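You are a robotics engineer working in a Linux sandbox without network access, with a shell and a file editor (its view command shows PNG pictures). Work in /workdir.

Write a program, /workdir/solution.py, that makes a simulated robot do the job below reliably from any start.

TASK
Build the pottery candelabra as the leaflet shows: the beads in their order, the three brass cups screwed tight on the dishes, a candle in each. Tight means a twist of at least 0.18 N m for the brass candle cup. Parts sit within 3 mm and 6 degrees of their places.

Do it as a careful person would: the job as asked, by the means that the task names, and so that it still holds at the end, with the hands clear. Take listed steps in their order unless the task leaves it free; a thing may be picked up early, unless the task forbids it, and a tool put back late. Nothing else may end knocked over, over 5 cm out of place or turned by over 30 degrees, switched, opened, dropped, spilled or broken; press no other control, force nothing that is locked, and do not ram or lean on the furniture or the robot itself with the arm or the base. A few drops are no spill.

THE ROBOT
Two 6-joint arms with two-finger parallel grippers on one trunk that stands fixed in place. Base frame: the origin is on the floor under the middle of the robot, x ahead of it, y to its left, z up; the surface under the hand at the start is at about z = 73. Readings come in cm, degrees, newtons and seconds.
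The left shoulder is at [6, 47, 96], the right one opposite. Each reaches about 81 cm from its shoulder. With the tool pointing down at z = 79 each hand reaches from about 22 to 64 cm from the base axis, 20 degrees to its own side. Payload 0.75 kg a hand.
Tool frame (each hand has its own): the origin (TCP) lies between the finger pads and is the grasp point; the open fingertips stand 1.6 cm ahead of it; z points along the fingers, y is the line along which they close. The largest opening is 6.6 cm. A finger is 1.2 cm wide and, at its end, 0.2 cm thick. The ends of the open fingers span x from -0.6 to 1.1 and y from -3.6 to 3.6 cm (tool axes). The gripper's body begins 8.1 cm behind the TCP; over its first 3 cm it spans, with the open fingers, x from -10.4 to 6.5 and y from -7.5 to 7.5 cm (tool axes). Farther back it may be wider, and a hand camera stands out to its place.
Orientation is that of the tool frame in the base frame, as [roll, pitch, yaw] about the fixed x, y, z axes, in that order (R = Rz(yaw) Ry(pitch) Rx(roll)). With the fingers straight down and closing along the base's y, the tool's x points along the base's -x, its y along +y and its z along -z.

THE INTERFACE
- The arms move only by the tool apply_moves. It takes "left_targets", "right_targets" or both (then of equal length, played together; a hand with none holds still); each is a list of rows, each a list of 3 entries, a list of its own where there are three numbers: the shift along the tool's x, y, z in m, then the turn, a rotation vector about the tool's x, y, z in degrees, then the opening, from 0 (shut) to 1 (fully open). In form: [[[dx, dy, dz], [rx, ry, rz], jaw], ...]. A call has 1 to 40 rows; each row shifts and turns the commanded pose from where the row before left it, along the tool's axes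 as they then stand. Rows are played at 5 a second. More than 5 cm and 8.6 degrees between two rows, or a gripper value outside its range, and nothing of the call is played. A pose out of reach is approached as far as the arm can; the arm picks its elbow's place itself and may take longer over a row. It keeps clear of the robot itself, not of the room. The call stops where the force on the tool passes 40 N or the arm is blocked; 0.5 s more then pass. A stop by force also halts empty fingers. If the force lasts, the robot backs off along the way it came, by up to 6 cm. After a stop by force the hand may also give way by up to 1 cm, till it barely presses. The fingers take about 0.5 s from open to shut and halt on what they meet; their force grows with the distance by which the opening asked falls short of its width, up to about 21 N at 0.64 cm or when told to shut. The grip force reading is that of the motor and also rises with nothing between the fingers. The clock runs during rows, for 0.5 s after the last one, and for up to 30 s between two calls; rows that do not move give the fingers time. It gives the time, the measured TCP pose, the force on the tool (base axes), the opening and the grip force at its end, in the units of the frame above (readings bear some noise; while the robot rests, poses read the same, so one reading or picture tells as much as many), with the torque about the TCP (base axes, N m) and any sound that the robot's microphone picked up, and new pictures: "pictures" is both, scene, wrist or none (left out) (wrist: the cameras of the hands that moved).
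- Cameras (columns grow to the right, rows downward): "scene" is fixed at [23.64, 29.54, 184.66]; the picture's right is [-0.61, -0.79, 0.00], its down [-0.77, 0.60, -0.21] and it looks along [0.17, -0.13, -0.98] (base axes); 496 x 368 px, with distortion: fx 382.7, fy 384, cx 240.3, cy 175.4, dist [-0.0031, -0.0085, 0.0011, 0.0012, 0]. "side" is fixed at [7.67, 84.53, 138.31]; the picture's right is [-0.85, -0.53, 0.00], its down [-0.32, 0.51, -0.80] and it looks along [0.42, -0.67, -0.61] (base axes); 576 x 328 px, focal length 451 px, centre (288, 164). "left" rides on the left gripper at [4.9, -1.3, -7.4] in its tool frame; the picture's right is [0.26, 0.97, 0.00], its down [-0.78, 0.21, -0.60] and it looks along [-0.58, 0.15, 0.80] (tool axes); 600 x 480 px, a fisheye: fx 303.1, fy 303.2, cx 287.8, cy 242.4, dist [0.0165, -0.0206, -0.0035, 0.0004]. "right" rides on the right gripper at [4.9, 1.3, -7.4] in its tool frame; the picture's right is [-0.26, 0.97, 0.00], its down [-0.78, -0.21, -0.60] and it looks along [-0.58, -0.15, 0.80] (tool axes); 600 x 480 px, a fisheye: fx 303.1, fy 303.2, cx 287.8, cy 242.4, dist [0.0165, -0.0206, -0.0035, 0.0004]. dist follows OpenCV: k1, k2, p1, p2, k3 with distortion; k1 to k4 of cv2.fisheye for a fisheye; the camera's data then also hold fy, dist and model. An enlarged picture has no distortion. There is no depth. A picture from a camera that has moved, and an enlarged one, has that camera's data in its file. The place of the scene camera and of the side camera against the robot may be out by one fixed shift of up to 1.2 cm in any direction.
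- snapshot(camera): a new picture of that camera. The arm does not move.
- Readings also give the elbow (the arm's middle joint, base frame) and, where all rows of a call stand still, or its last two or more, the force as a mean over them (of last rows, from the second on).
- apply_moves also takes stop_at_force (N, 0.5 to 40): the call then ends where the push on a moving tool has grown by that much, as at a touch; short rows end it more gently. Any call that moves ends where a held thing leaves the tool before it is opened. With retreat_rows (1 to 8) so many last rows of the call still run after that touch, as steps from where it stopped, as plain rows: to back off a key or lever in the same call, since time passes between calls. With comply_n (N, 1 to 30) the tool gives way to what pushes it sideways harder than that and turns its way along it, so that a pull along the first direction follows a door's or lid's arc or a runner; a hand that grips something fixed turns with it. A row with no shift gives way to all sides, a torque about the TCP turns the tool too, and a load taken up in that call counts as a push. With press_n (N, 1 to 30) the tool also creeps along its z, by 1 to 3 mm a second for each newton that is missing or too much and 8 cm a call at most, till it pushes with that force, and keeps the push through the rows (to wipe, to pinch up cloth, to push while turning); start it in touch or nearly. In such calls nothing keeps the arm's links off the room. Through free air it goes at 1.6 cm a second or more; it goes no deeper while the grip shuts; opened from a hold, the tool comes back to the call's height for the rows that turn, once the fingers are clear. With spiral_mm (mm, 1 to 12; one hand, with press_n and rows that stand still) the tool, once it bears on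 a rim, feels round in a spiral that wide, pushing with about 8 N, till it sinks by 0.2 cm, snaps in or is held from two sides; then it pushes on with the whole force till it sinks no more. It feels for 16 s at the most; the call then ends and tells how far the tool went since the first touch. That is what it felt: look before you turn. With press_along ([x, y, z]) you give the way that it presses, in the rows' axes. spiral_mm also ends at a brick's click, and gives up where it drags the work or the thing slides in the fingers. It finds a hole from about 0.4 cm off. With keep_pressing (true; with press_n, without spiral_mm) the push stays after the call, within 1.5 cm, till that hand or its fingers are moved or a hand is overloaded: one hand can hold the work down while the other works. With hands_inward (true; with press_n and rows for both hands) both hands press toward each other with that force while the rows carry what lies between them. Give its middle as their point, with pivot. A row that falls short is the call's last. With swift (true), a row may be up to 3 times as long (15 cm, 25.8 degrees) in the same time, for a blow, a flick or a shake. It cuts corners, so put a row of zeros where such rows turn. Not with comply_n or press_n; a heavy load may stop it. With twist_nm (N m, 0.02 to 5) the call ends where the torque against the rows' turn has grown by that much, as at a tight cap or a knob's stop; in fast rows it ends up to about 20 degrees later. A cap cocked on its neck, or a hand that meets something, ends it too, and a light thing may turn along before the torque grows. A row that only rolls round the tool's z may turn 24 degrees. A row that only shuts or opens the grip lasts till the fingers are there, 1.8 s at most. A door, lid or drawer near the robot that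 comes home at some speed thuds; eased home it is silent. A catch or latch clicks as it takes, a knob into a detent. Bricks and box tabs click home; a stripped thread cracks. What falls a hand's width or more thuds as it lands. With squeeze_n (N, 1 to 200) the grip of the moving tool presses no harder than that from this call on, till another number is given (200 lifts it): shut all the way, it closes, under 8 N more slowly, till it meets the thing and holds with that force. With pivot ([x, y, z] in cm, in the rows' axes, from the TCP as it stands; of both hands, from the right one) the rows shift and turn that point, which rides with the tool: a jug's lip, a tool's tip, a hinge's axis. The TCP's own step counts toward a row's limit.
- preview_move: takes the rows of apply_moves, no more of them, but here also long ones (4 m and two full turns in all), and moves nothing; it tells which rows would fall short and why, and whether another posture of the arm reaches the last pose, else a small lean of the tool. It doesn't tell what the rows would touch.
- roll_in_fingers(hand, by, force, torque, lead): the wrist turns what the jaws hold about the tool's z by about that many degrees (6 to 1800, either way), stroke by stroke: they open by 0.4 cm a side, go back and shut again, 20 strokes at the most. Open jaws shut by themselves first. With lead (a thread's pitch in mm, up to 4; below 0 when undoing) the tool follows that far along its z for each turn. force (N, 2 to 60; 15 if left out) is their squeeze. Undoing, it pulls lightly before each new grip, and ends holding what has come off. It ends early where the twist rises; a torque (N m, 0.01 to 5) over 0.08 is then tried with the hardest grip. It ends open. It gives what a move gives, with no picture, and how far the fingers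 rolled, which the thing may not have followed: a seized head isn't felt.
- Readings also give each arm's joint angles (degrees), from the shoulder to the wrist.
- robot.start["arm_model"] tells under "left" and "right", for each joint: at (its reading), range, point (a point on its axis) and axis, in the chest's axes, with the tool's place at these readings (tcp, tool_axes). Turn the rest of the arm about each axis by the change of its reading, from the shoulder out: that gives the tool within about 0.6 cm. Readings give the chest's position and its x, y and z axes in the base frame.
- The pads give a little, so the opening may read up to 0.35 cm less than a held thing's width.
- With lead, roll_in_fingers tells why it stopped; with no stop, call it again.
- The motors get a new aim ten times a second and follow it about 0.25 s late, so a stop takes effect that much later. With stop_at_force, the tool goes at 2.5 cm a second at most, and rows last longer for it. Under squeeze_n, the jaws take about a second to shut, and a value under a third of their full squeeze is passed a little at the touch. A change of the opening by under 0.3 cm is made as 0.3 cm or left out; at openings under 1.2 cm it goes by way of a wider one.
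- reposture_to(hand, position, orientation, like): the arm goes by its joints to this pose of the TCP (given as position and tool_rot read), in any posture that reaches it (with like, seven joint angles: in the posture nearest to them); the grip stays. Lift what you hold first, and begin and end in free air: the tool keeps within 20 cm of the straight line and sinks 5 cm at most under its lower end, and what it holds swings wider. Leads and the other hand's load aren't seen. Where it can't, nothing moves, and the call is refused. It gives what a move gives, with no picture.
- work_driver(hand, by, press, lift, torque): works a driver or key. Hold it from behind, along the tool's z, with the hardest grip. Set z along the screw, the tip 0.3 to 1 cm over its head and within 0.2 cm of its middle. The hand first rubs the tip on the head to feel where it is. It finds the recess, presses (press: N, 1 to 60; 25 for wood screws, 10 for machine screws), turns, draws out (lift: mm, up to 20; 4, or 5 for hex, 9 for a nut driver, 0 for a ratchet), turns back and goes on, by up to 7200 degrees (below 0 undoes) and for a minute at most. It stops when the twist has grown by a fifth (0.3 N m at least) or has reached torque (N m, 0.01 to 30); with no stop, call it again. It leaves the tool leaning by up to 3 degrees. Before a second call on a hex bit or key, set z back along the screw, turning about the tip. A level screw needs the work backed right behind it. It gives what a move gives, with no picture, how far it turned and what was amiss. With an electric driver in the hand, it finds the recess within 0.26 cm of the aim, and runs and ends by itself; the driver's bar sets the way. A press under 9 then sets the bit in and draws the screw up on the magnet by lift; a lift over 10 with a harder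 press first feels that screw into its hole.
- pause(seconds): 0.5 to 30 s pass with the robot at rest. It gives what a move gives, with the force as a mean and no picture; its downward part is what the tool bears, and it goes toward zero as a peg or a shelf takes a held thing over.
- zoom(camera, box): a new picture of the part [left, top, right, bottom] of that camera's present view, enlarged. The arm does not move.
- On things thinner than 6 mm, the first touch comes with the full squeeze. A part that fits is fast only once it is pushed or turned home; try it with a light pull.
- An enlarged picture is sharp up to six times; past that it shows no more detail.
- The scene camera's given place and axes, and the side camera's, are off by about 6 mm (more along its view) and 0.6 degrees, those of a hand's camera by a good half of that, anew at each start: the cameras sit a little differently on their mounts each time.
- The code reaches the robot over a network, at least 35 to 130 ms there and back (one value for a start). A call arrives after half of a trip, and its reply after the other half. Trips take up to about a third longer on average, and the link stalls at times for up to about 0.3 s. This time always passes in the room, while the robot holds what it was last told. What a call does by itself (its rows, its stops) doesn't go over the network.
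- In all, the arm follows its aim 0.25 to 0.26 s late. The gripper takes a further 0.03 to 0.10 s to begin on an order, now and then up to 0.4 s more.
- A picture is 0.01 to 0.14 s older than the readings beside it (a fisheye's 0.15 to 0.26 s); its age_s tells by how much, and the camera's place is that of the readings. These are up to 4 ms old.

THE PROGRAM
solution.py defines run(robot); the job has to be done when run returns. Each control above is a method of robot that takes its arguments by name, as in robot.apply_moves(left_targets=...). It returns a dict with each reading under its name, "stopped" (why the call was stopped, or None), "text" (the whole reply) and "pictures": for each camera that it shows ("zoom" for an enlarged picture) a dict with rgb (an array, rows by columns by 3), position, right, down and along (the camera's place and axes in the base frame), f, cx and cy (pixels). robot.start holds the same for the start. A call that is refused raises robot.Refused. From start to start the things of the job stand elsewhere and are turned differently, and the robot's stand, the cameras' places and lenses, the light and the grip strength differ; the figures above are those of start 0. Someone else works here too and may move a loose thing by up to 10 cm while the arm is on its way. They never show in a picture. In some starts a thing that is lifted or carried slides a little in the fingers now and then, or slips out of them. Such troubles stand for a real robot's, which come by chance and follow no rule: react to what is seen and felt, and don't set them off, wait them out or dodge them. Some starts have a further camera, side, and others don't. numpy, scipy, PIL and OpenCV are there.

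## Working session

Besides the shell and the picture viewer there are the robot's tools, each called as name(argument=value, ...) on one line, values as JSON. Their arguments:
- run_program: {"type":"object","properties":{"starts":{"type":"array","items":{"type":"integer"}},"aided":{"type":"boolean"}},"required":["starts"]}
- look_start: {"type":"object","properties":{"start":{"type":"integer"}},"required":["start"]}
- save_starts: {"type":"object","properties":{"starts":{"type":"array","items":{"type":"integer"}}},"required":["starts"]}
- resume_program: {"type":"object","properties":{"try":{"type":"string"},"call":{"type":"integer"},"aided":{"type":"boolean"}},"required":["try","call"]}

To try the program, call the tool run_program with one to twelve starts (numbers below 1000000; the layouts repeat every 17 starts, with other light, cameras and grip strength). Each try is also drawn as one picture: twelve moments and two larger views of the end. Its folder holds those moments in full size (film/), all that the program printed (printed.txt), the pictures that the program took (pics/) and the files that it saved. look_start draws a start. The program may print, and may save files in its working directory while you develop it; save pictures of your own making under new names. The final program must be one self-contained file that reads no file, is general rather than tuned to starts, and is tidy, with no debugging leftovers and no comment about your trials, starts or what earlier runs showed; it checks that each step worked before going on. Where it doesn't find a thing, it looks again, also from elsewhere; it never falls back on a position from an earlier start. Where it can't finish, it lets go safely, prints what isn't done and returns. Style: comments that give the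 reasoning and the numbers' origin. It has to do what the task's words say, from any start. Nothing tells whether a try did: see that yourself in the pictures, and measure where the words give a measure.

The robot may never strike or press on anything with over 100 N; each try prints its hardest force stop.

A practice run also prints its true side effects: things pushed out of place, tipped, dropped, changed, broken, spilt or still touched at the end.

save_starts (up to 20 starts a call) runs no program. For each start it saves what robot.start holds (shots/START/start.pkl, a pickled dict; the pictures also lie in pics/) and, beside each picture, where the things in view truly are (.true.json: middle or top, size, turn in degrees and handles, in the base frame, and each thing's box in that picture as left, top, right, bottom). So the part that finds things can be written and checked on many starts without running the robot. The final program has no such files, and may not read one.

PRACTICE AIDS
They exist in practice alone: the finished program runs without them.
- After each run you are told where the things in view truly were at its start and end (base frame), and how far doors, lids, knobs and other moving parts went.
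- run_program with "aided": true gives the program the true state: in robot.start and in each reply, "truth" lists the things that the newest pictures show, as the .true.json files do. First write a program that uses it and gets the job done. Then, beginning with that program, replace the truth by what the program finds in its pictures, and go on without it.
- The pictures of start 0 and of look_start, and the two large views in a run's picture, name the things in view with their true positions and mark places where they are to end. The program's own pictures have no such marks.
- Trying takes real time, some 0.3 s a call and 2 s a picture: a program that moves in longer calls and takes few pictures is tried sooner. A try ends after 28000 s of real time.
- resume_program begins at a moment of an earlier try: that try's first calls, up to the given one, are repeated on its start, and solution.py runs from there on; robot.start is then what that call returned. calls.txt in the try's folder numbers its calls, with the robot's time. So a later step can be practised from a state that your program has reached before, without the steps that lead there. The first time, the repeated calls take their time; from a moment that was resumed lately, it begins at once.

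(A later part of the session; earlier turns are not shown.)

```bash
cd /workdir; ls -la . dev runs; wc -l dev/*.py; cat dev/lib0.py
```

```text
.:
total 40
drwxr-xr-x  8 agent agent 4096 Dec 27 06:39 .
drwxr-xr-x 22 root  root  4096 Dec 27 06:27 ..
drwxr-xr-x  2 agent agent 4096 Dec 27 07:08 dev
drwxr-xr-x  2 agent agent 4096 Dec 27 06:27 pics
drwxr-xr-x 15 agent agent 4096 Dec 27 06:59 runs
drwxr-xr-x 19 agent agent 4096 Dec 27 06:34 shots
-rw-r--r--  1 agent agent 5469 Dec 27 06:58 solution.py
drwxr-xr-x  3 agent agent 4096 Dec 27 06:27 start0
drwxr-xr-x  2 agent agent 4096 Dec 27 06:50 v

dev:
total 9092
drwxr-xr-x 2 agent agent    4096 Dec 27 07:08 .
drwxr-xr-x 8 agent agent    4096 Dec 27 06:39 ..
-rw-r--r-- 1 agent agent 8947244 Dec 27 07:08 cal.pkl
-rw-r--r-- 1 agent agent     339 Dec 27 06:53 data.py
-rw-r--r-- 1 agent agent    1468 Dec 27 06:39 e1.py
-rw-r--r-- 1 agent agent    1322 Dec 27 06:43 e2.py
-rw-r--r-- 1 agent agent    2604 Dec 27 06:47 e3.py
-rw-r--r-- 1 agent agent    1945 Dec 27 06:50 e4.py
-rw-r--r-- 1 agent agent    1930 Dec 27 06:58 e5.py
-rw-r--r-- 1 agent agent    3539 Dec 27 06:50 lib0.py
-rw-r--r-- 1 agent agent     751 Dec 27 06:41 mont.py
-rw-r--r-- 1 agent agent  277886 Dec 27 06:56 obs.pkl
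-rw-r--r-- 1 agent agent    2422 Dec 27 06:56 refine.py
-rw-r--r-- 1 agent agent    1049 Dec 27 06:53 t1.py
-rw-r--r-- 1 agent agent    1737 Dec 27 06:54 t2.py
-rw-r--r-- 1 agent agent    1690 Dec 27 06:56 t3.py
-rw-r--r-- 1 agent agent    2235 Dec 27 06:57 t4.py
-rw-r--r-- 1 agent agent    1270 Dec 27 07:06 t5.py
-rw-r--r-- 1 agent agent     435 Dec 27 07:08 t6.py
-rw-r--r-- 1 agent agent   10724 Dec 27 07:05 vis0.py

runs:
total 60
drwxr-xr-x 15 agent agent 4096 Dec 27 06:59 .
drwxr-xr-x  8 agent agent 4096 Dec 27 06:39 ..
drwxr-xr-x  4 agent agent 4096 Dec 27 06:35 002_start0
drwxr-xr-x  4 agent agent 4096 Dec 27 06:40 003_start0
drwxr-xr-x  4 agent agent 4096 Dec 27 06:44 004_start0
drwxr-xr-x  4 agent agent 4096 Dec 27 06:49 005_start17
drwxr-xr-x  4 agent agent 4096 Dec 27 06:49 005_start22
drwxr-xr-x  4 agent agent 4096 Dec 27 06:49 005_start26
drwxr-xr-x  4 agent agent 4096 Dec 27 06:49 005_start29
drwxr-xr-x  4 agent agent 4096 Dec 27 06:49 005_start30
drwxr-xr-x  4 agent agent 4096 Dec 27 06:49 005_start32
drwxr-xr-x  4 agent agent 4096 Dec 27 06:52 006_start13
drwxr-xr-x  4 agent agent 4096 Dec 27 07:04 007_start1
drwxr-xr-x  4 agent agent 4096 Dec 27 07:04 007_start14
drwxr-xr-x  4 agent agent 4096 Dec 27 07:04 007_start16
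    9 dev/data.py
   28 dev/e1.py
   28 dev/e2.py
   40 dev/e3.py
   24 dev/e4.py
   33 dev/e5.py
   65 dev/lib0.py
   12 dev/mont.py
   36 dev/refine.py
   16 dev/t1.py
   30 dev/t2.py
   24 dev/t3.py
   36 dev/t4.py
   19 dev/t5.py
   11 dev/t6.py
  152 dev/vis0.py
  563 total
import numpy as np, cv2, time, pickle
from scipy.spatial.transform import Rotation as Rot
np.set_printoptions(precision=2,suppress=True,linewidth=200)
def unit(v): v=np.asarray(v,float); return v/np.linalg.norm(v)
def pose(r,h): return np.array(r[h+'_position'],float), Rot.from_euler('xyz',r[h+'_tool_rot'],degrees=True).as_matrix()
def rpy(R): return Rot.from_matrix(R).as_euler('xyz',degrees=True).tolist()
def rv(R): return Rot.from_matrix(R).as_rotvec(degrees=True)
def Rv(v): return Rot.from_rotvec(np.asarray(v,float),degrees=True).as_matrix()
SH={'left':np.array([6,47,96.]),'right':np.array([6,-47,96.])}
DOWN=np.diag([-1.,1,-1])
def leanR(h,p,lean,roll=0):
    az=np.degrees(np.arctan2(p[1]-SH[h][1],p[0]-SH[h][0]))
    return Rv([0,0,az])@Rv([0,-lean,0])@DOWN@Rv([0,0,roll])
def rows(p0,R0,p1,R1,jaw,step=3.0,turn=7.0,n=None):
    w=rv(R0.T@R1)
    if n is None: n=int(max(1,np.ceil(np.linalg.norm(p1-p0)/step),np.ceil(np.linalg.norm(w)/turn)))
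    out=[]
    for i in range(n):
        R=R0@Rv(w*i/n)
        out.append([(R.T@(p1-p0)/n/100).tolist(),(w/n).tolist(),jaw])
    return out
import os, json
class Log:
    """wraps the robot: keeps every reply (without pixels) for study"""
    def __init__(s,robot): s.r=robot; s.log=[]; s.start=robot.start; s.Refused=robot.Refused; s.n=0; s.last=robot.start
    def __getattr__(s,name):
        f=getattr(s.r,name)
        def g(tag='',**k):
            t=time.time(); r=f(**k); s.n+=1
            d={a:b for a,b in r.items() if a!='pictures'}
            d['pictures']={c:{a:b for a,b in p.items() if a!='rgb'} for c,p in r.get('pictures',{}).items()}
            for c,p in r.get('pictures',{}).items():
                fn='im_%03d_%s_%s.png'%(s.n,c,tag); cv2.imwrite(fn,p['rgb'][...,::-1]); d['pictures'][c]['file']=fn
            if 'left_position' in r: s.last=r
            s.log.append(dict(call=name,tag=tag,args=k,reply=d,wall=time.time()-t,state={a:b for a,b in s.last.items() if a not in('pictures','text')}))
            pickle.dump(s.log,open('log.pkl','wb'))
            return r
        return g
SG={'left':-1,'right':1}
def Rz(a): return Rv([0,0,a])
def Ry(a): return Rv([0,a,0])
def fk(h,q):
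    s=SG[h]; R=Rz(s*q[0])@Ry(q[1]); p=SH[h]+R@[6,0,30]; R=R@Ry(q[2]); p=p+R@[0,0,30]
    R=R@Rz(s*q[3])@Ry(q[4])@Rz(s*q[5]); return p+R@[0,0,19.975],R
def ik(h,p,R):
    s=SG[h]; w=p-19.975*R[:,2]-SH[h]; az=np.arctan2(w[1],w[0]); r=np.hypot(w[0],w[1]); d=np.linalg.norm(w); L1=np.hypot(6,30)
    c=(d*d-L1*L1-900)/(60*L1)
    if c>1: return None
    b=np.arccos(c); a=np.arctan2(r,w[2])-np.arctan2(30*np.sin(b),L1+30*np.cos(b)); off=np.arctan2(6,30)
    q1,q2,q3=np.degrees([s*az,a-off,b+off])
    M=(Rz(s*q1)@Ry(q2+q3)).T@R
    q4,q5,q6=np.degrees([np.arctan2(M[1,2],M[0,2]),np.arccos(np.clip(M[2,2],-1,1)),np.arctan2(M[2,1],-M[2,0])])
    return np.array([q1,q2,q3,s*q4,q5,s*q6])
def reach(h,p,R): return np.linalg.norm(p-19.975*R[:,2]-SH[h])
def minlean(h,p,lim=59.0,lo=0):
    for l in range(lo,70):
        if reach(h,p,leanR(h,p,l))<lim: return l
    return None
def joints(r,h): q=r[h+'_joint angles']; return np.array(q[:2]+q[3:])
def proj(pic,P):
    X=(np.asarray(P,float)-pic['position'])@np.array([pic['right'],pic['down'],pic['along']]).T
    x,y=X[...,0]/X[...,2],X[...,1]/X[...,2]
    if pic.get('model')=='fisheye':
        r=np.hypot(X[...,0],X[...,1]); t=np.arctan2(r,X[...,2]); k=pic['dist']; d=t*(1+k[0]*t**2+k[1]*t**4+k[2]*t**6+k[3]*t**8)/r; x,y=X[...,0]*d,X[...,1]*d
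    return np.stack([pic['cx']+pic['f']*x,pic['cy']+pic.get('fy',pic['f'])*y],-1)
```

```bash
cd /workdir; cat dev/vis0.py; cat dev/data.py dev/mont.py
```

```text
import numpy as np, cv2
from scipy.spatial.transform import Rotation
UP=np.array([0.,0,1])
def unit(v):
    v=np.asarray(v,float); return v/np.maximum(np.linalg.norm(v,axis=-1,keepdims=True),1e-12)
def turn(v): return Rotation.from_rotvec(np.array(v,float),degrees=True).as_matrix()
def frame(z,x=(1.,0.13,0.07)):
    z=unit(z); y=unit(np.cross(z,x)); return np.c_[np.cross(y,z),y,z]
class View:
    def __init__(s,pic,eye=None,axes=None):
        s.rgb=pic['rgb']; s.eye=np.array(pic['position'] if eye is None else eye,float)
        s.axes=np.array([pic['right'],pic['down'],pic['along']]) if axes is None else axes
        s.f=np.array([pic['f'],pic.get('fy',pic['f'])]); s.c=np.array([pic['cx'],pic['cy']])+s.OFF
        s.fish=np.array(pic['dist']) if pic.get('model')=='fisheye' else None
        s.smooth=cv2.GaussianBlur(s.rgb.astype(np.float32),(0,0),0.7)
    OFF=-0.5
    def project(s,P):
        X=(P-s.eye)@s.axes.T
        if s.fish is None: return s.c+s.f*X[...,:2]/np.maximum(X[...,2:],1e-3)
        r=np.maximum(np.linalg.norm(X[...,:2],axis=-1,keepdims=True),1e-9); t=np.arctan2(r,X[...,2:]); tt=np.minimum(t,1.3)**2
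        return s.c+s.f*X[...,:2]/r*t*(1+tt*(s.fish[0]+tt*(s.fish[1]+tt*(s.fish[2]+tt*s.fish[3]))))
    def inside(s,uv,m=3):
        H,W=s.rgb.shape[:2]; ok=(uv[...,0]>m)&(uv[...,1]>m)&(uv[...,0]<W-1-m)&(uv[...,1]<H-1-m)
        if s.fish is not None: ok&=np.linalg.norm(uv-s.c,axis=-1)<315-m
        return ok
def resample(P,step):
    Q=np.vstack([P,P[:1]]); d=np.r_[0,np.cumsum(np.linalg.norm(np.diff(Q,axis=0),axis=1))]
    t=np.arange(step/2,d[-1],step); at=lambda t:np.stack([np.interp(t%d[-1],d,Q[:,k]) for k in range(3)],-1)
    return at(t),unit(at(t+step*.3)-at(t-step*.3))
def hull(cloud,eye,axis=None):
    F=frame(cloud.mean(0)-eye if axis is None else axis); X=(cloud-eye)@F
    return cloud[cv2.convexHull((X[:,:2]/X[:,2:]).astype(np.float32)*1000,returnPoints=False)[:,0]]
CIRC=np.stack([np.cos(np.arange(64)*np.pi/32),np.sin(np.arange(64)*np.pi/32),np.zeros(64)],-1)
class Solid:
    def __init__(s,outer,inner,rings):
        s.outer=np.array(outer,float); s.rings=rings; s.r=s.outer[:,0].max(); s.h=np.abs(s.outer[:,1]).max(); s.size=np.hypot(s.r,s.h)
        s.cloud=np.vstack([CIRC*r+UP*z for r,z in outer])
        s.map=np.zeros((int(s.h*200)+3,int(s.r*100)+3),np.uint8)
        cv2.fillPoly(s.map,[np.round((np.array(list(outer)+list(inner))+[0,s.h+.01])*100).astype(np.int32)],1)
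    def loops(s,eye): return [hull(s.cloud,eye)]+[CIRC*r+UP*z for r,z in s.rings]
    def hides(s,P,eye,skip=0.06):
        d=eye-P; L=np.linalg.norm(d,axis=1); d=d/L[:,None]
        a=np.maximum((d[:,:2]**2).sum(1),1e-9); b=-(P[:,:2]*d[:,:2]).sum(1)/a; w=b*b-((P[:,:2]**2).sum(1)-s.r**2)/a
        dz=np.where(np.abs(d[:,2])<1e-6,1e-6,d[:,2]); z0,z1=(-s.h-P[:,2])/dz,(s.h-P[:,2])/dz; rt=np.sqrt(np.maximum(w,0))
        t0=np.maximum(np.maximum(b-rt,np.minimum(z0,z1)),skip); t1=np.minimum(np.minimum(b+rt,np.maximum(z0,z1)),L)
        k=np.flatnonzero((w>0)&(t1>t0)); out=np.zeros(len(P),bool)
        X=P[k,None]+d[k,None]*(t0[k,None]+(t1-t0)[k,None]*np.linspace(.02,.98,20))[...,None]
        i=np.clip(((X[...,2]+s.h+.01)*100+.5).astype(int),0,s.map.shape[0]-1); j=np.minimum((np.hypot(X[...,0],X[...,1])*100+.5).astype(int),s.map.shape[1]-1)
        out[k]=s.map[i,j].any(1); return out
class Plate:
    def __init__(s,a=14.2,b=14.2,w=4.4,rc=2.2,t=1.8,e=.25,e2=.25):
        def outline(inset,z):
            out=[]
            for cx,cy,r,a0,a1,n in ((a-w,0,w,-90,90,13),(-b+rc,w-rc,rc,90,180,7),(-b+rc,rc-w,rc,180,270,7)):
                an=np.radians(np.linspace(a0,a1,n)); out.append(np.c_[cx+(r-inset)*np.cos(an),cy+(r-inset)*np.sin(an),np.full(n,z)])
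            return np.vstack(out)
        s.cloud=np.vstack([outline(e,0),outline(e*.3,-e*.3),outline(0,-e),outline(0,-t+e2),outline(e2,-t)])
    def loops(s,eye): return [hull(s.cloud,eye,-UP)]
    def hides(s,P,eye,skip=0): return np.zeros(len(P),bool)
def contour(model,eye,step):
    """model: list of (solid, offset). -> points, tangents, loop ids"""
    Ps,Ts,Is=[],[],[]
    for i,(sol,off) in enumerate(model):
        for j,loop in enumerate(sol.loops(eye-off)):
            P,T=resample(loop,step if j==0 else min(step,0.15))
            if j: k=~sol.hides(P,eye-off); P,T=P[k],T[k]
            Ps.append(P+off); Ts.append(T); Is.append(np.full(len(P),i*20+j))
    P,T,I=np.vstack(Ps),np.vstack(Ts),np.concatenate(Is); ok=np.ones(len(P),bool)
    if len(model)>1:
        for i,(sol,off) in enumerate(model): ok&=~(sol.hides(P-off,eye-off)&(I//20!=i))
    return P[ok],T[ok],I[ok]
def edges(view,uv,n,sigma):
    L=int(np.ceil(2.5*sigma))+2; s=np.arange(-L,L+1.); t=n[:,::-1]*[1,-1]
    G=(uv[:,None,None]+n[:,None,None]*s[None,:,None,None]+t[:,None,None]*np.array([-1.5,0,1.5])[None,None,:,None]).astype(np.float32).reshape(len(uv),-1,2)
    C=cv2.remap(view.smooth,G[...,0],G[...,1],cv2.INTER_LINEAR,borderMode=cv2.BORDER_REPLICATE).reshape(len(uv),-1,3,3).mean(2)
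    g=np.linalg.norm((C[:,2:]-C[:,:-2])/(C.mean(1,keepdims=True)+25),axis=-1)
    a,b,c=g[:,:-2],g[:,1:-1],g[:,2:]; pk=(b>=a)&(b>c); off=s[2:-2]+np.where(pk,.5*(a-c)/np.minimum(a-2*b+c,-1e-9),0)
    st=b*b/(b*b+0.07**2); sc=pk*st*(1+b)*np.exp(-.5*(off/sigma)**2); k=sc.argmax(1); i=np.arange(len(uv))
    return off[i,k],(st*pk)[i,k]
def fit(view,model,p,R,sigmas=(8,5,3,2,1.5,1.5),spread=(2,2,2,15,15,15),step=.2,hide=None):
    p0,R0=p.copy(),R.copy(); W=np.diag(1/np.array(spread,float)**2)
    for sg in sigmas:
        P,T,I=contour(model,(view.eye-p)@R,step); X=P@R.T+p; uv=view.project(X); ok=view.inside(uv)
        if hide is not None: ok&=~hide(X,uv)
        if ok.sum()<8: return p,R,0,None
        X,uv,T,I=X[ok],uv[ok],T[ok]@R.T,I[ok]
        D=np.stack([(view.project(X+e*.01)-uv)/.01 for e in np.eye(3)],-1); n=unit(np.einsum('nij,nj->ni',D,T))[:,::-1]*[1,-1]
        r,st=edges(view,uv,n,sg); Jt=np.einsum('ni,nij->nj',n,D); J=np.c_[Jt,np.cross(X-p,Jt)*np.pi/180]
        e0=np.r_[p0-p,Rotation.from_matrix(R0@R.T).as_rotvec(degrees=True)]; d=np.zeros(6)
        for c in (sg,sg*.6,sg*.4):
            w=st/(1+((r-J@d)/c)**2)**2/(sg*sg*.5); H=(J.T*w)@J+W; d=np.linalg.solve(H,(J.T*w)@r+W@e0)
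        p=p+d[:3]; R=turn(d[3:])@R
    res=r-J@d; good=st*np.exp(-.5*(res/1.0)**2)
    return p,R,good.mean(),dict(uv=uv,e=uv+n*r[:,None],good=good,I=I,H=H,res=res,n=n)
def draw(view,info,im=None):
    im=view.rgb[...,::-1].copy() if im is None else im
    for q,g in zip(info['uv'],info['good']): cv2.circle(im,(int(q[0]*16),int(q[1]*16)),12,(0,255,0) if g>.35 else (255,0,255),-1,cv2.LINE_AA,4)
    return im
def bore(h,r=.46,c=.14): return [(r+c,h),(r,h-c),(r,c-h),(r+c,-h)]
def bead(outer,extra=(),r=.46,c=.14):
    h=outer[-1][1]; rings=[(r+c,h),(r,h-c)]+list(extra)
    return Solid(outer,bore(h,r,c),rings+[(a,-b) for a,b in rings])
def mk(kind,P):
    if kind=='diamond': rt,zb,r,c=P; return bead([(rt,-1.2),(2.1,-zb),(2.1,zb),(rt,1.2)],[(rt,1.2),(2.1,zb)],r,c)
    if kind=='ball': rt,r,c=P; z=np.linspace(-1.6,1.6,15); return bead(list(zip(np.sqrt(1.9**2-(1.9**2-rt**2)*(z/1.6)**2),z)),[],r,c)
    if kind=='barrel': rt,r,c=P; z=np.linspace(-2.5,2.5,11); return bead(list(zip(1.65-(1.65-rt)*(z/2.5)**2,z)),[(rt,2.5)],r,c)
    if kind=='disc':
        e,r,c=P; a=np.radians([0,22.5,45,67.5,90]); top=list(zip(2.5-e+e*np.cos(a),.7-e+e*np.sin(a))); return bead([(x,-z) for x,z in top[::-1]]+top,[],r,c)
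    if kind=='drip':
        rb,zw,ro,ri,rf,zf,r=P
        return Solid([(rb,-.65),(2.9,zw),(2.9,.65-ro),(2.9-ro,.65)],[(ri,.65),(rf,zf),(r,zf),(r,-.65)],[(ri,.65),(rf,zf),(r,zf)])
    if kind=='beeswax':
        zs,zt,rt=P; return Solid([(.95,-3.4),(1,-3.3),(1,zs),(rt,zt)],[(0,zt),(0,-3.4)],[(1,zs)])
    if kind=='cup':
        R,h,c,rm,ri,dm=P; return Solid([(R-c,-h),(R,c-h),(R,h)],[(rm,h),(ri,h-dm),(ri,-.4),(.4,-.4),(.4,-h)],[(R,h),(rm,h),(ri,h-dm)])
def mkbase(P):
    a,b,w,rc,t,e,e2,x0,x2,h0,h1,r,c=P
    rod=lambda h:Solid([(r,-h/2),(r,h/2-c),(r-c,h/2)],[(0,h/2),(0,-h/2)],[(r-c,h/2)])
    return [(Plate(a,b,w,rc,t,e,e2),np.zeros(3)),(rod(h0),np.array([-x0,0,h0/2])),(rod(h1),np.array([0,0,h1/2])),(rod(h0),np.array([x2,0,h0/2]))]
PAR=dict(diamond=[1.2,.4,.47,.125],ball=[1.1,.47,.125],barrel=[1.18,.47,.125],disc=[.33,.47,.125],drip=[2.0,0,.04,2.61,2.1,-.12,.47],beeswax=[2.65,3.0,.3],cup=[1.35,1.5,.25,1.17,1.02,.35],base=[14.25,14.15,4.38,2.15,1.85,.3,.25,10,10,8.4,11.0,.39,.1])
def model(kind,P=None):
    P=PAR[kind] if P is None else P
    return mkbase(P) if kind=='base' else [(mk(kind,P),np.zeros(3))]
def search(view,model,p,R,rad,scales=(1,),top=3,step=.25):
    """oriented-gradient template search over picture shifts"""
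    if not hasattr(view,'G'):
        S=cv2.GaussianBlur(view.smooth,(0,0),1.2); N=cv2.GaussianBlur(view.smooth,(0,0),5)+25
        gx,gy=cv2.Sobel(S,cv2.CV_32F,1,0)/N/4,cv2.Sobel(S,cv2.CV_32F,0,1)/N/4; view.G=[]
        for a in np.arange(8)*np.pi/8:
            g=np.linalg.norm(gx*np.cos(a)+gy*np.sin(a),axis=-1); o=np.linalg.norm(-gx*np.sin(a)+gy*np.cos(a),axis=-1); g=np.maximum(g-o,0)
            view.G.append(np.pad(cv2.GaussianBlur(cv2.dilate(g/(g+.08),np.ones((3,3))),(0,0),1.5),400))
    out=[]
    for sc in scales:
        q=view.eye+(p-view.eye)*sc; P,T,I=contour(model,(view.eye-q)@R,step); X=P@R.T+q; uv=view.project(X); ok=view.inside(uv,-50)
        t=view.project(X+T@R.T*.01)-uv; k=np.round((np.arctan2(t[:,1],t[:,0])+np.pi/2)/(np.pi/8)).astype(int)%8; A=0
        for (x,y),j in zip(np.round(uv[ok]).astype(int)+400,k[ok]): A=A+view.G[j][y-rad:y+rad+1:2,x-rad:x+rad+1:2]
        A=A/ok.sum()
        for _ in range(top):
            y,x=np.unravel_index(A.argmax(),A.shape); u0=view.project(q); F=frame(q-view.eye)[:,:2]; z=q.copy(); dist=np.linalg.norm(q-view.eye)
            for it in range(4):
                u=view.project(z); D=np.stack([(view.project(z+e*.01)-u)/.01 for e in F.T],-1); z=z+F@np.linalg.solve(D,u0+np.array([x,y])*2-rad-u); z=view.eye+unit(z-view.eye)*dist
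            out.append((A[y,x],z)); A[max(0,y-5):y+6,max(0,x-5):x+6]=0
    return sorted(out,key=lambda o:-o[0])
def fingermask(view,p,R,gap,grow=12):
    """p,R: tool pose in the view's frame"""
    M=np.zeros(view.rgb.shape[:2],np.uint8)
    for s in (1,-1):
        V=np.array([[x*wx,s*(gap/2+y),z] for z,wx,ys in ((1.6,.6,(0,.2)),(-1,1.4,(.2,1.2)),(-3,2.1,(.35,2.)),(-4.3,2.9,(.5,2.7)),(-5.5,2.9,(.6,2.9))) for x in (-1,1) for y in ys])
        loop=hull(V@R.T+p,view.eye); P,_=resample(loop,.2)
        cv2.fillPoly(M,[np.clip(view.project(P),-3000,3000).astype(np.int32)],1)
    M=cv2.dilate(M,cv2.getStructuringElement(cv2.MORPH_ELLIPSE,(2*grow+1,)*2))
    return lambda X,uv:M[np.clip(uv[:,1].astype(int),0,M.shape[0]-1),np.clip(uv[:,0].astype(int),0,M.shape[1]-1)]>0
import pickle,cv2,numpy as np,glob
def load(run):
    L=pickle.load(open(run+'/log.pkl','rb'))
    for l in L:
        for c,p in l['reply']['pictures'].items():
            p['path']=run+'/'+p['file']
    return L
def pic(l):
    p=dict(list(l['reply']['pictures'].values())[0]); p['rgb']=cv2.imread(p['path'])[...,::-1].copy(); return p
import sys,cv2,numpy as np
def mont(ims,cols=3,w=660,h=None,out='v/m.png'):
    ims=[cv2.imread(i) if isinstance(i,str) else i for i in ims]
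    if h is None: h=int(max(i.shape[0]*w/i.shape[1] for i in ims))
    g=[]
    for i in ims:
        if i.ndim==2: i=cv2.cvtColor(i.astype(np.uint8),cv2.COLOR_GRAY2BGR)
        s=min(w/i.shape[1],h/i.shape[0]); i=cv2.resize(i,None,fx=s,fy=s,interpolation=cv2.INTER_CUBIC if s>1 else cv2.INTER_AREA)
        o=np.zeros((h,w,3),np.uint8); i=i[:h,:w]; o[:i.shape[0],:i.shape[1]]=i; g.append(o)
    while len(g)%cols: g.append(np.zeros_like(g[0]))
    cv2.imwrite(out,np.vstack([np.hstack(g[k:k+cols]) for k in range(0,len(g),cols)]))
if __name__=='__main__': mont(sys.argv[3:],int(sys.argv[1]),int(sys.argv[2]))
```

```bash
cd /workdir; cat dev/e5.py dev/t5.py dev/t6.py dev/t1.py; ls runs/007_start1 | head -20; ls runs/007_start1 | wc -l; ls shots/0 shots/0/pics; cat shots/0/pics/*scene.true.json | head -60
```

```text
def run(robot):
    robot=Log(robot); rng=np.random.default_rng(5)
    def park(h):
        p=np.array([11,-SG[h]*20,103.]); robot.reposture_to(hand=h,position=p.tolist(),orientation=rpy(leanR(h,p,0)))
    park('left'); park('right')
    T=robot.snapshot(camera='scene',tag='full')['truth']
    B=[t for t in T if 'base' in t['name']][0]; c=np.array(B['centre']); c[2]=79
    for i in range(3):
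        for j in range(3):
            x,y=i*158,j*117; robot.zoom(camera='scene',box=[x,y,x+180,y+134],tag='tile')
    for h in SH:
        cmd=[None]
        def go(q,tag,pic='wrist',jaw=1):
            q0=cmd[0]; n=int(np.ceil(max(np.abs(q-q0).max()/4.5,1))); rr=[]
            for k in range(n): rr+=rows(*fk(h,q0+(q-q0)*k/n),*fk(h,q0+(q-q0)*(k+1)/n),jaw,step=4.9,turn=8.5)
            while len(rr)>38: robot.apply_moves(**{h+'_targets':rr[:38]},pictures='none'); rr=rr[38:]
            robot.apply_moves(**{h+'_targets':rr+[[[0,0,0],[0,0,0],jaw]]},pictures=pic,tag=tag); cmd[0]=q; robot.log[-1]['cmd']=q; robot.log[-1]['hand']=h
        def viewq(lean,roll,dist,off):
            R=leanR(h,c,lean,roll); p=c+off-R@(np.array([4.9,0,-7.4])+dist*np.array([-np.sin(.22),0,np.cos(.22)]))
            return ik(h,p,R) if reach(h,p,R)<59.7 and p[2]>90.5 else None
        q=None; lean=0
        while q is None: q=viewq(lean,0,24,np.zeros(3)); lean+=2
        p,R=fk(h,q); robot.reposture_to(hand=h,position=p.tolist(),orientation=rpy(R)); cmd[0]=q; q0=q.copy()
        for j in range(6):
            for s in (1,-1):
                d=np.zeros(6); d[j]=s*(2 if j<3 else 6); go(q0+d,'',pic='none'); go(q0,'j%d%+d'%(j,s))
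        n=0
        while n<22:
            q=viewq(rng.uniform(-10,40),rng.uniform(-100,100),rng.uniform(19,30),np.r_[rng.uniform(-4,4,2),0])
            if q is None or abs(q[5])>170: continue
            go(q,'rand',jaw=[1,.58,.4,.3][n%4]); n+=1
        go(q0,'',pic='none'); park(h)
    robot.pause(seconds=.5)
import sys; sys.path.insert(0,'dev')
exec(open('dev/lib0.py').read())
from refine import *
ALL={}; ims=[]; OO=[]
for run in sorted(glob.glob('runs/007_*')):
    L=load(run); t=[l for l in L if l['tag']=='full'][0]['reply']['truth'][0]; m=model('base'); O=[]
    R0=turn([0,0,t['yaw']]); p0=np.array(t['centre'][:2]+[75.75])
    for l in L:
        if 'cmd' not in l or not l['reply']['pictures']: continue
        h=l['hand']; v=View(pic(l)); hide=fingermask(v,*pose(l['reply'],h),l['reply'][h+'_finger_gap'])
        r=max((fit(v,m,q,R0,sigmas=(10,8,6,4,3,2,1.5,1),spread=(1,1,1,4,4,4),hide=hide) for s,q in search(v,m,p0,R0,60,(.96,1,1.04),1,.5)),key=lambda r:r[2])
        del v.G; O.append(dict(v=v,p=r[0],R=r[1],s=r[2],info=r[3],spread=(1,1,1,3,3,3),hide=hide,l=l,h=h))
    print(run,np.sort([o['s'] for o in O])[:8],np.median([o['s'] for o in O]))
    ims+=[draw(o['v'],o['info']) for o in sorted(O,key=lambda o:o['s'])[:4]]
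    ALL[run]=(O,p0,R0); OO+=[o for o in O if o['s']>.7 and o['l']['tag']=='rand'][::4]
    for o in O: o['v'].G=None
mont(ims,4,480)
refine('base',OO,PAR['base'],(2,1.5,1.5),prior=.05,step=.25)
pickle.dump({k:([{a:b for a,b in o.items() if a not in('v','hide')} for o in O],p0,R0) for k,(O,p0,R0) in ALL.items()},open('dev/cal.pkl','wb'))
exec(open('dev/lib0.py').read())
ALL=pickle.load(open('dev/cal.pkl','rb'))
for run,(O,p0,R0) in list(ALL.items())[::2]:
  for h in SH:
    print(run,h); 
    for o in O:
        if o['h']!=h or o['l']['tag']=='rand': continue
        r=o['l']['reply']; p,R=pose(r,h); q=ik(h,p,R)
        A=R0@o['R'].T; pt=p0+A@(p-o['p']); Rt=A@R
        print(o['l']['tag'],'%.2f'%o['s'],'dp',pt-p,'dw',rv(A),'cmd-q',o['l']['cmd']-q)
    print('q',q)
exec(open('dev/lib0.py').read()); import sys; sys.path.insert(0,'dev')
from data import *; from mont import mont
outs=[];ch=[]
for run in sorted(glob.glob('runs/005_*'))[:4]:
    L=load(run); tiles=[pic(l) for l in L if l['tag']=='tile']
    K=6; xs=88-np.arange(75*K)/K; ys=68-np.arange(140*K)/K
    P=np.stack(list(np.meshgrid(xs,ys,indexing='ij'))+[np.full((len(xs),len(ys)),75.)],-1)
    acc=np.zeros(P.shape); W=np.zeros(P.shape[:2])
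    for t in tiles:
        uv=proj(t,P).astype(np.float32); H,Wd=t['rgb'].shape[:2]
        w=np.clip(np.minimum(np.minimum(uv[...,0],Wd-1-uv[...,0]),np.minimum(uv[...,1],H-1-uv[...,1])),0,40)
        acc+=cv2.remap(cv2.GaussianBlur(t['rgb'],(0,0),.6),uv[...,0],uv[...,1],cv2.INTER_LINEAR)*w[...,None]; W+=w
    im=(acc/np.maximum(W,1e-6)[...,None]); outs.append(im[...,::-1].astype(np.uint8))
    l=np.log(cv2.GaussianBlur(im,(0,0),.7)+6); a=l[...,0]-l[...,1]; b=l[...,1]-l[...,2]
    outs.append(np.clip(np.dstack([(1.5-b)*150,b*0+l[...,1]*0+128-(a-.3)*300,b*150]),0,255).astype(np.uint8))
mont(outs,2,840)
calls.txt
film
film.png
im_003_scene_full.png
im_004_zoom_tile.png
im_005_zoom_tile.png
im_006_zoom_tile.png
im_007_zoom_tile.png
im_008_zoom_tile.png
im_009_zoom_tile.png
im_010_zoom_tile.png
im_011_zoom_tile.png
im_012_zoom_tile.png
im_015_left_j0+1.png
im_017_left_j0-1.png
im_019_left_j1+1.png
im_021_left_j1-1.png
im_023_left_j2+1.png
im_025_left_j2-1.png
im_027_left_j3+1.png
85
shots/0:
pics
start.pkl

shots/0/pics:
000_left.json
000_left.png
000_left.true.json
000_right.json
000_right.png
000_right.true.json
000_scene.json
000_scene.png
000_scene.true.json
000_side.json
000_side.png
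000_side.true.json
{"time_s": 0.0, "things": [{"name": "candelabra base", "centre": [36.3, 5.6, 80.0], "size": [28.4, 8.8, 12.9], "yaw": 51.0, "tilt": 3, "foot_top_z": [72.8, 87.2], "box": [253, 160, 329, 192]}, {"name": "diamond bead", "centre": [47.7, 29.6, 75.1], "size": [4.2, 4.2, 2.4], "yaw": 99.0, "tilt": 0, "foot_top_z": [73.9, 76.3], "box": [185, 189, 198, 204]}, {"name": "ball bead", "centre": [32.9, -24.7, 74.6], "size": [3.8, 3.8, 3.2], "yaw": -77.0, "tilt": 0, "foot_top_z": [73.0, 76.2], "box": [360, 120, 373, 132]}, {"name": "disc bead", "centre": [50.6, 41.4, 74.6], "size": [5.0, 5.0, 1.4], "yaw": -59.0, "tilt": 0, "foot_top_z": [73.9, 75.3], "box": [144, 205, 163, 222]}, {"name": "drip dish", "centre": [50.5, -17.6, 74.5], "size": [5.8, 5.8, 1.3], "yaw": 66.0, "tilt": 0, "foot_top_z": [73.9, 75.2], "box": [301, 86, 321, 105]}, {"name": "beeswax candle", "centre": [58.6, 22.0, 77.3], "size": [2.0, 2.0, 6.8], "yaw": 146.0, "tilt": 0, "foot_top_z": [73.9, 80.7], "box": [185, 144, 195, 156]}, {"name": "ball bead", "centre": [32.8, 42.3, 74.6], "size": [3.8, 3.8, 3.2], "yaw": -167.0, "tilt": 180, "foot_top_z": [73.0, 76.2], "box": [180, 259, 194, 273]}, {"name": "disc bead", "centre": [59.6, -8.9, 74.6], "size": [5.0, 5.0, 1.4], "yaw": 114.0, "tilt": 0, "foot_top_z": [73.9, 75.3], "box": [262, 82, 278, 98]}, {"name": "barrel bead", "centre": [47.5, 49.1, 76.4], "size": [3.3, 3.3, 5.0], "yaw": 17.0, "tilt": 0, "foot_top_z": [73.9, 78.9], "box": [128, 232, 143, 245]}, {"name": "drip dish", "centre": [60.5, -23.5, 74.5], "size": [5.8, 5.8, 1.3], "yaw": -90.0, "tilt": 0, "foot_top_z": [73.9, 75.2], "box": [296, 52, 314, 71]}, {"name": "beeswax candle", "centre": [59.4, 13.3, 77.3], "size": [2.0, 2.0, 6.8], "yaw": -156.0, "tilt": 0, "foot_top_z": [73.9, 80.7], "box":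 [208, 123, 216, 131]}, {"name": "diamond bead", "centre": [58.1, -35.3, 74.2], "size": [4.2, 4.2, 2.4], "yaw": 105.0, "tilt": 0, "foot_top_z": [73.0, 75.4], "box": [331, 40, 344, 54]}, {"name": "ball bead", "centre": [68.5, 19.8, 75.5], "size": [3.8, 3.8, 3.2], "yaw": -30.0, "tilt": 0, "foot_top_z": [73.9, 77.1], "box": [171, 116, 183, 128]}, {"name": "disc bead", "centre": [24.0, -13.5, 73.7], "size": [5.0, 5.0, 1.4], "yaw": -58.0, "tilt": 0, "foot_top_z": [73.0, 74.4], "box": [348, 162, 366, 180]}, {"name": "drip dish", "centre": [68.5, 48.9, 74.5], "size": [5.8, 5.8, 1.3], "yaw": -1.0, "tilt": 0, "foot_top_z": [73.9, 75.2], "box": [88, 171, 108, 191]}, {"name": "beeswax candle", "centre": [59.8, 32.5, 77.3], "size": [2.0, 2.0, 6.8], "yaw": 62.0, "tilt": 0, "foot_top_z": [73.9, 80.7], "box": [153, 163, 164, 175]}]}
```

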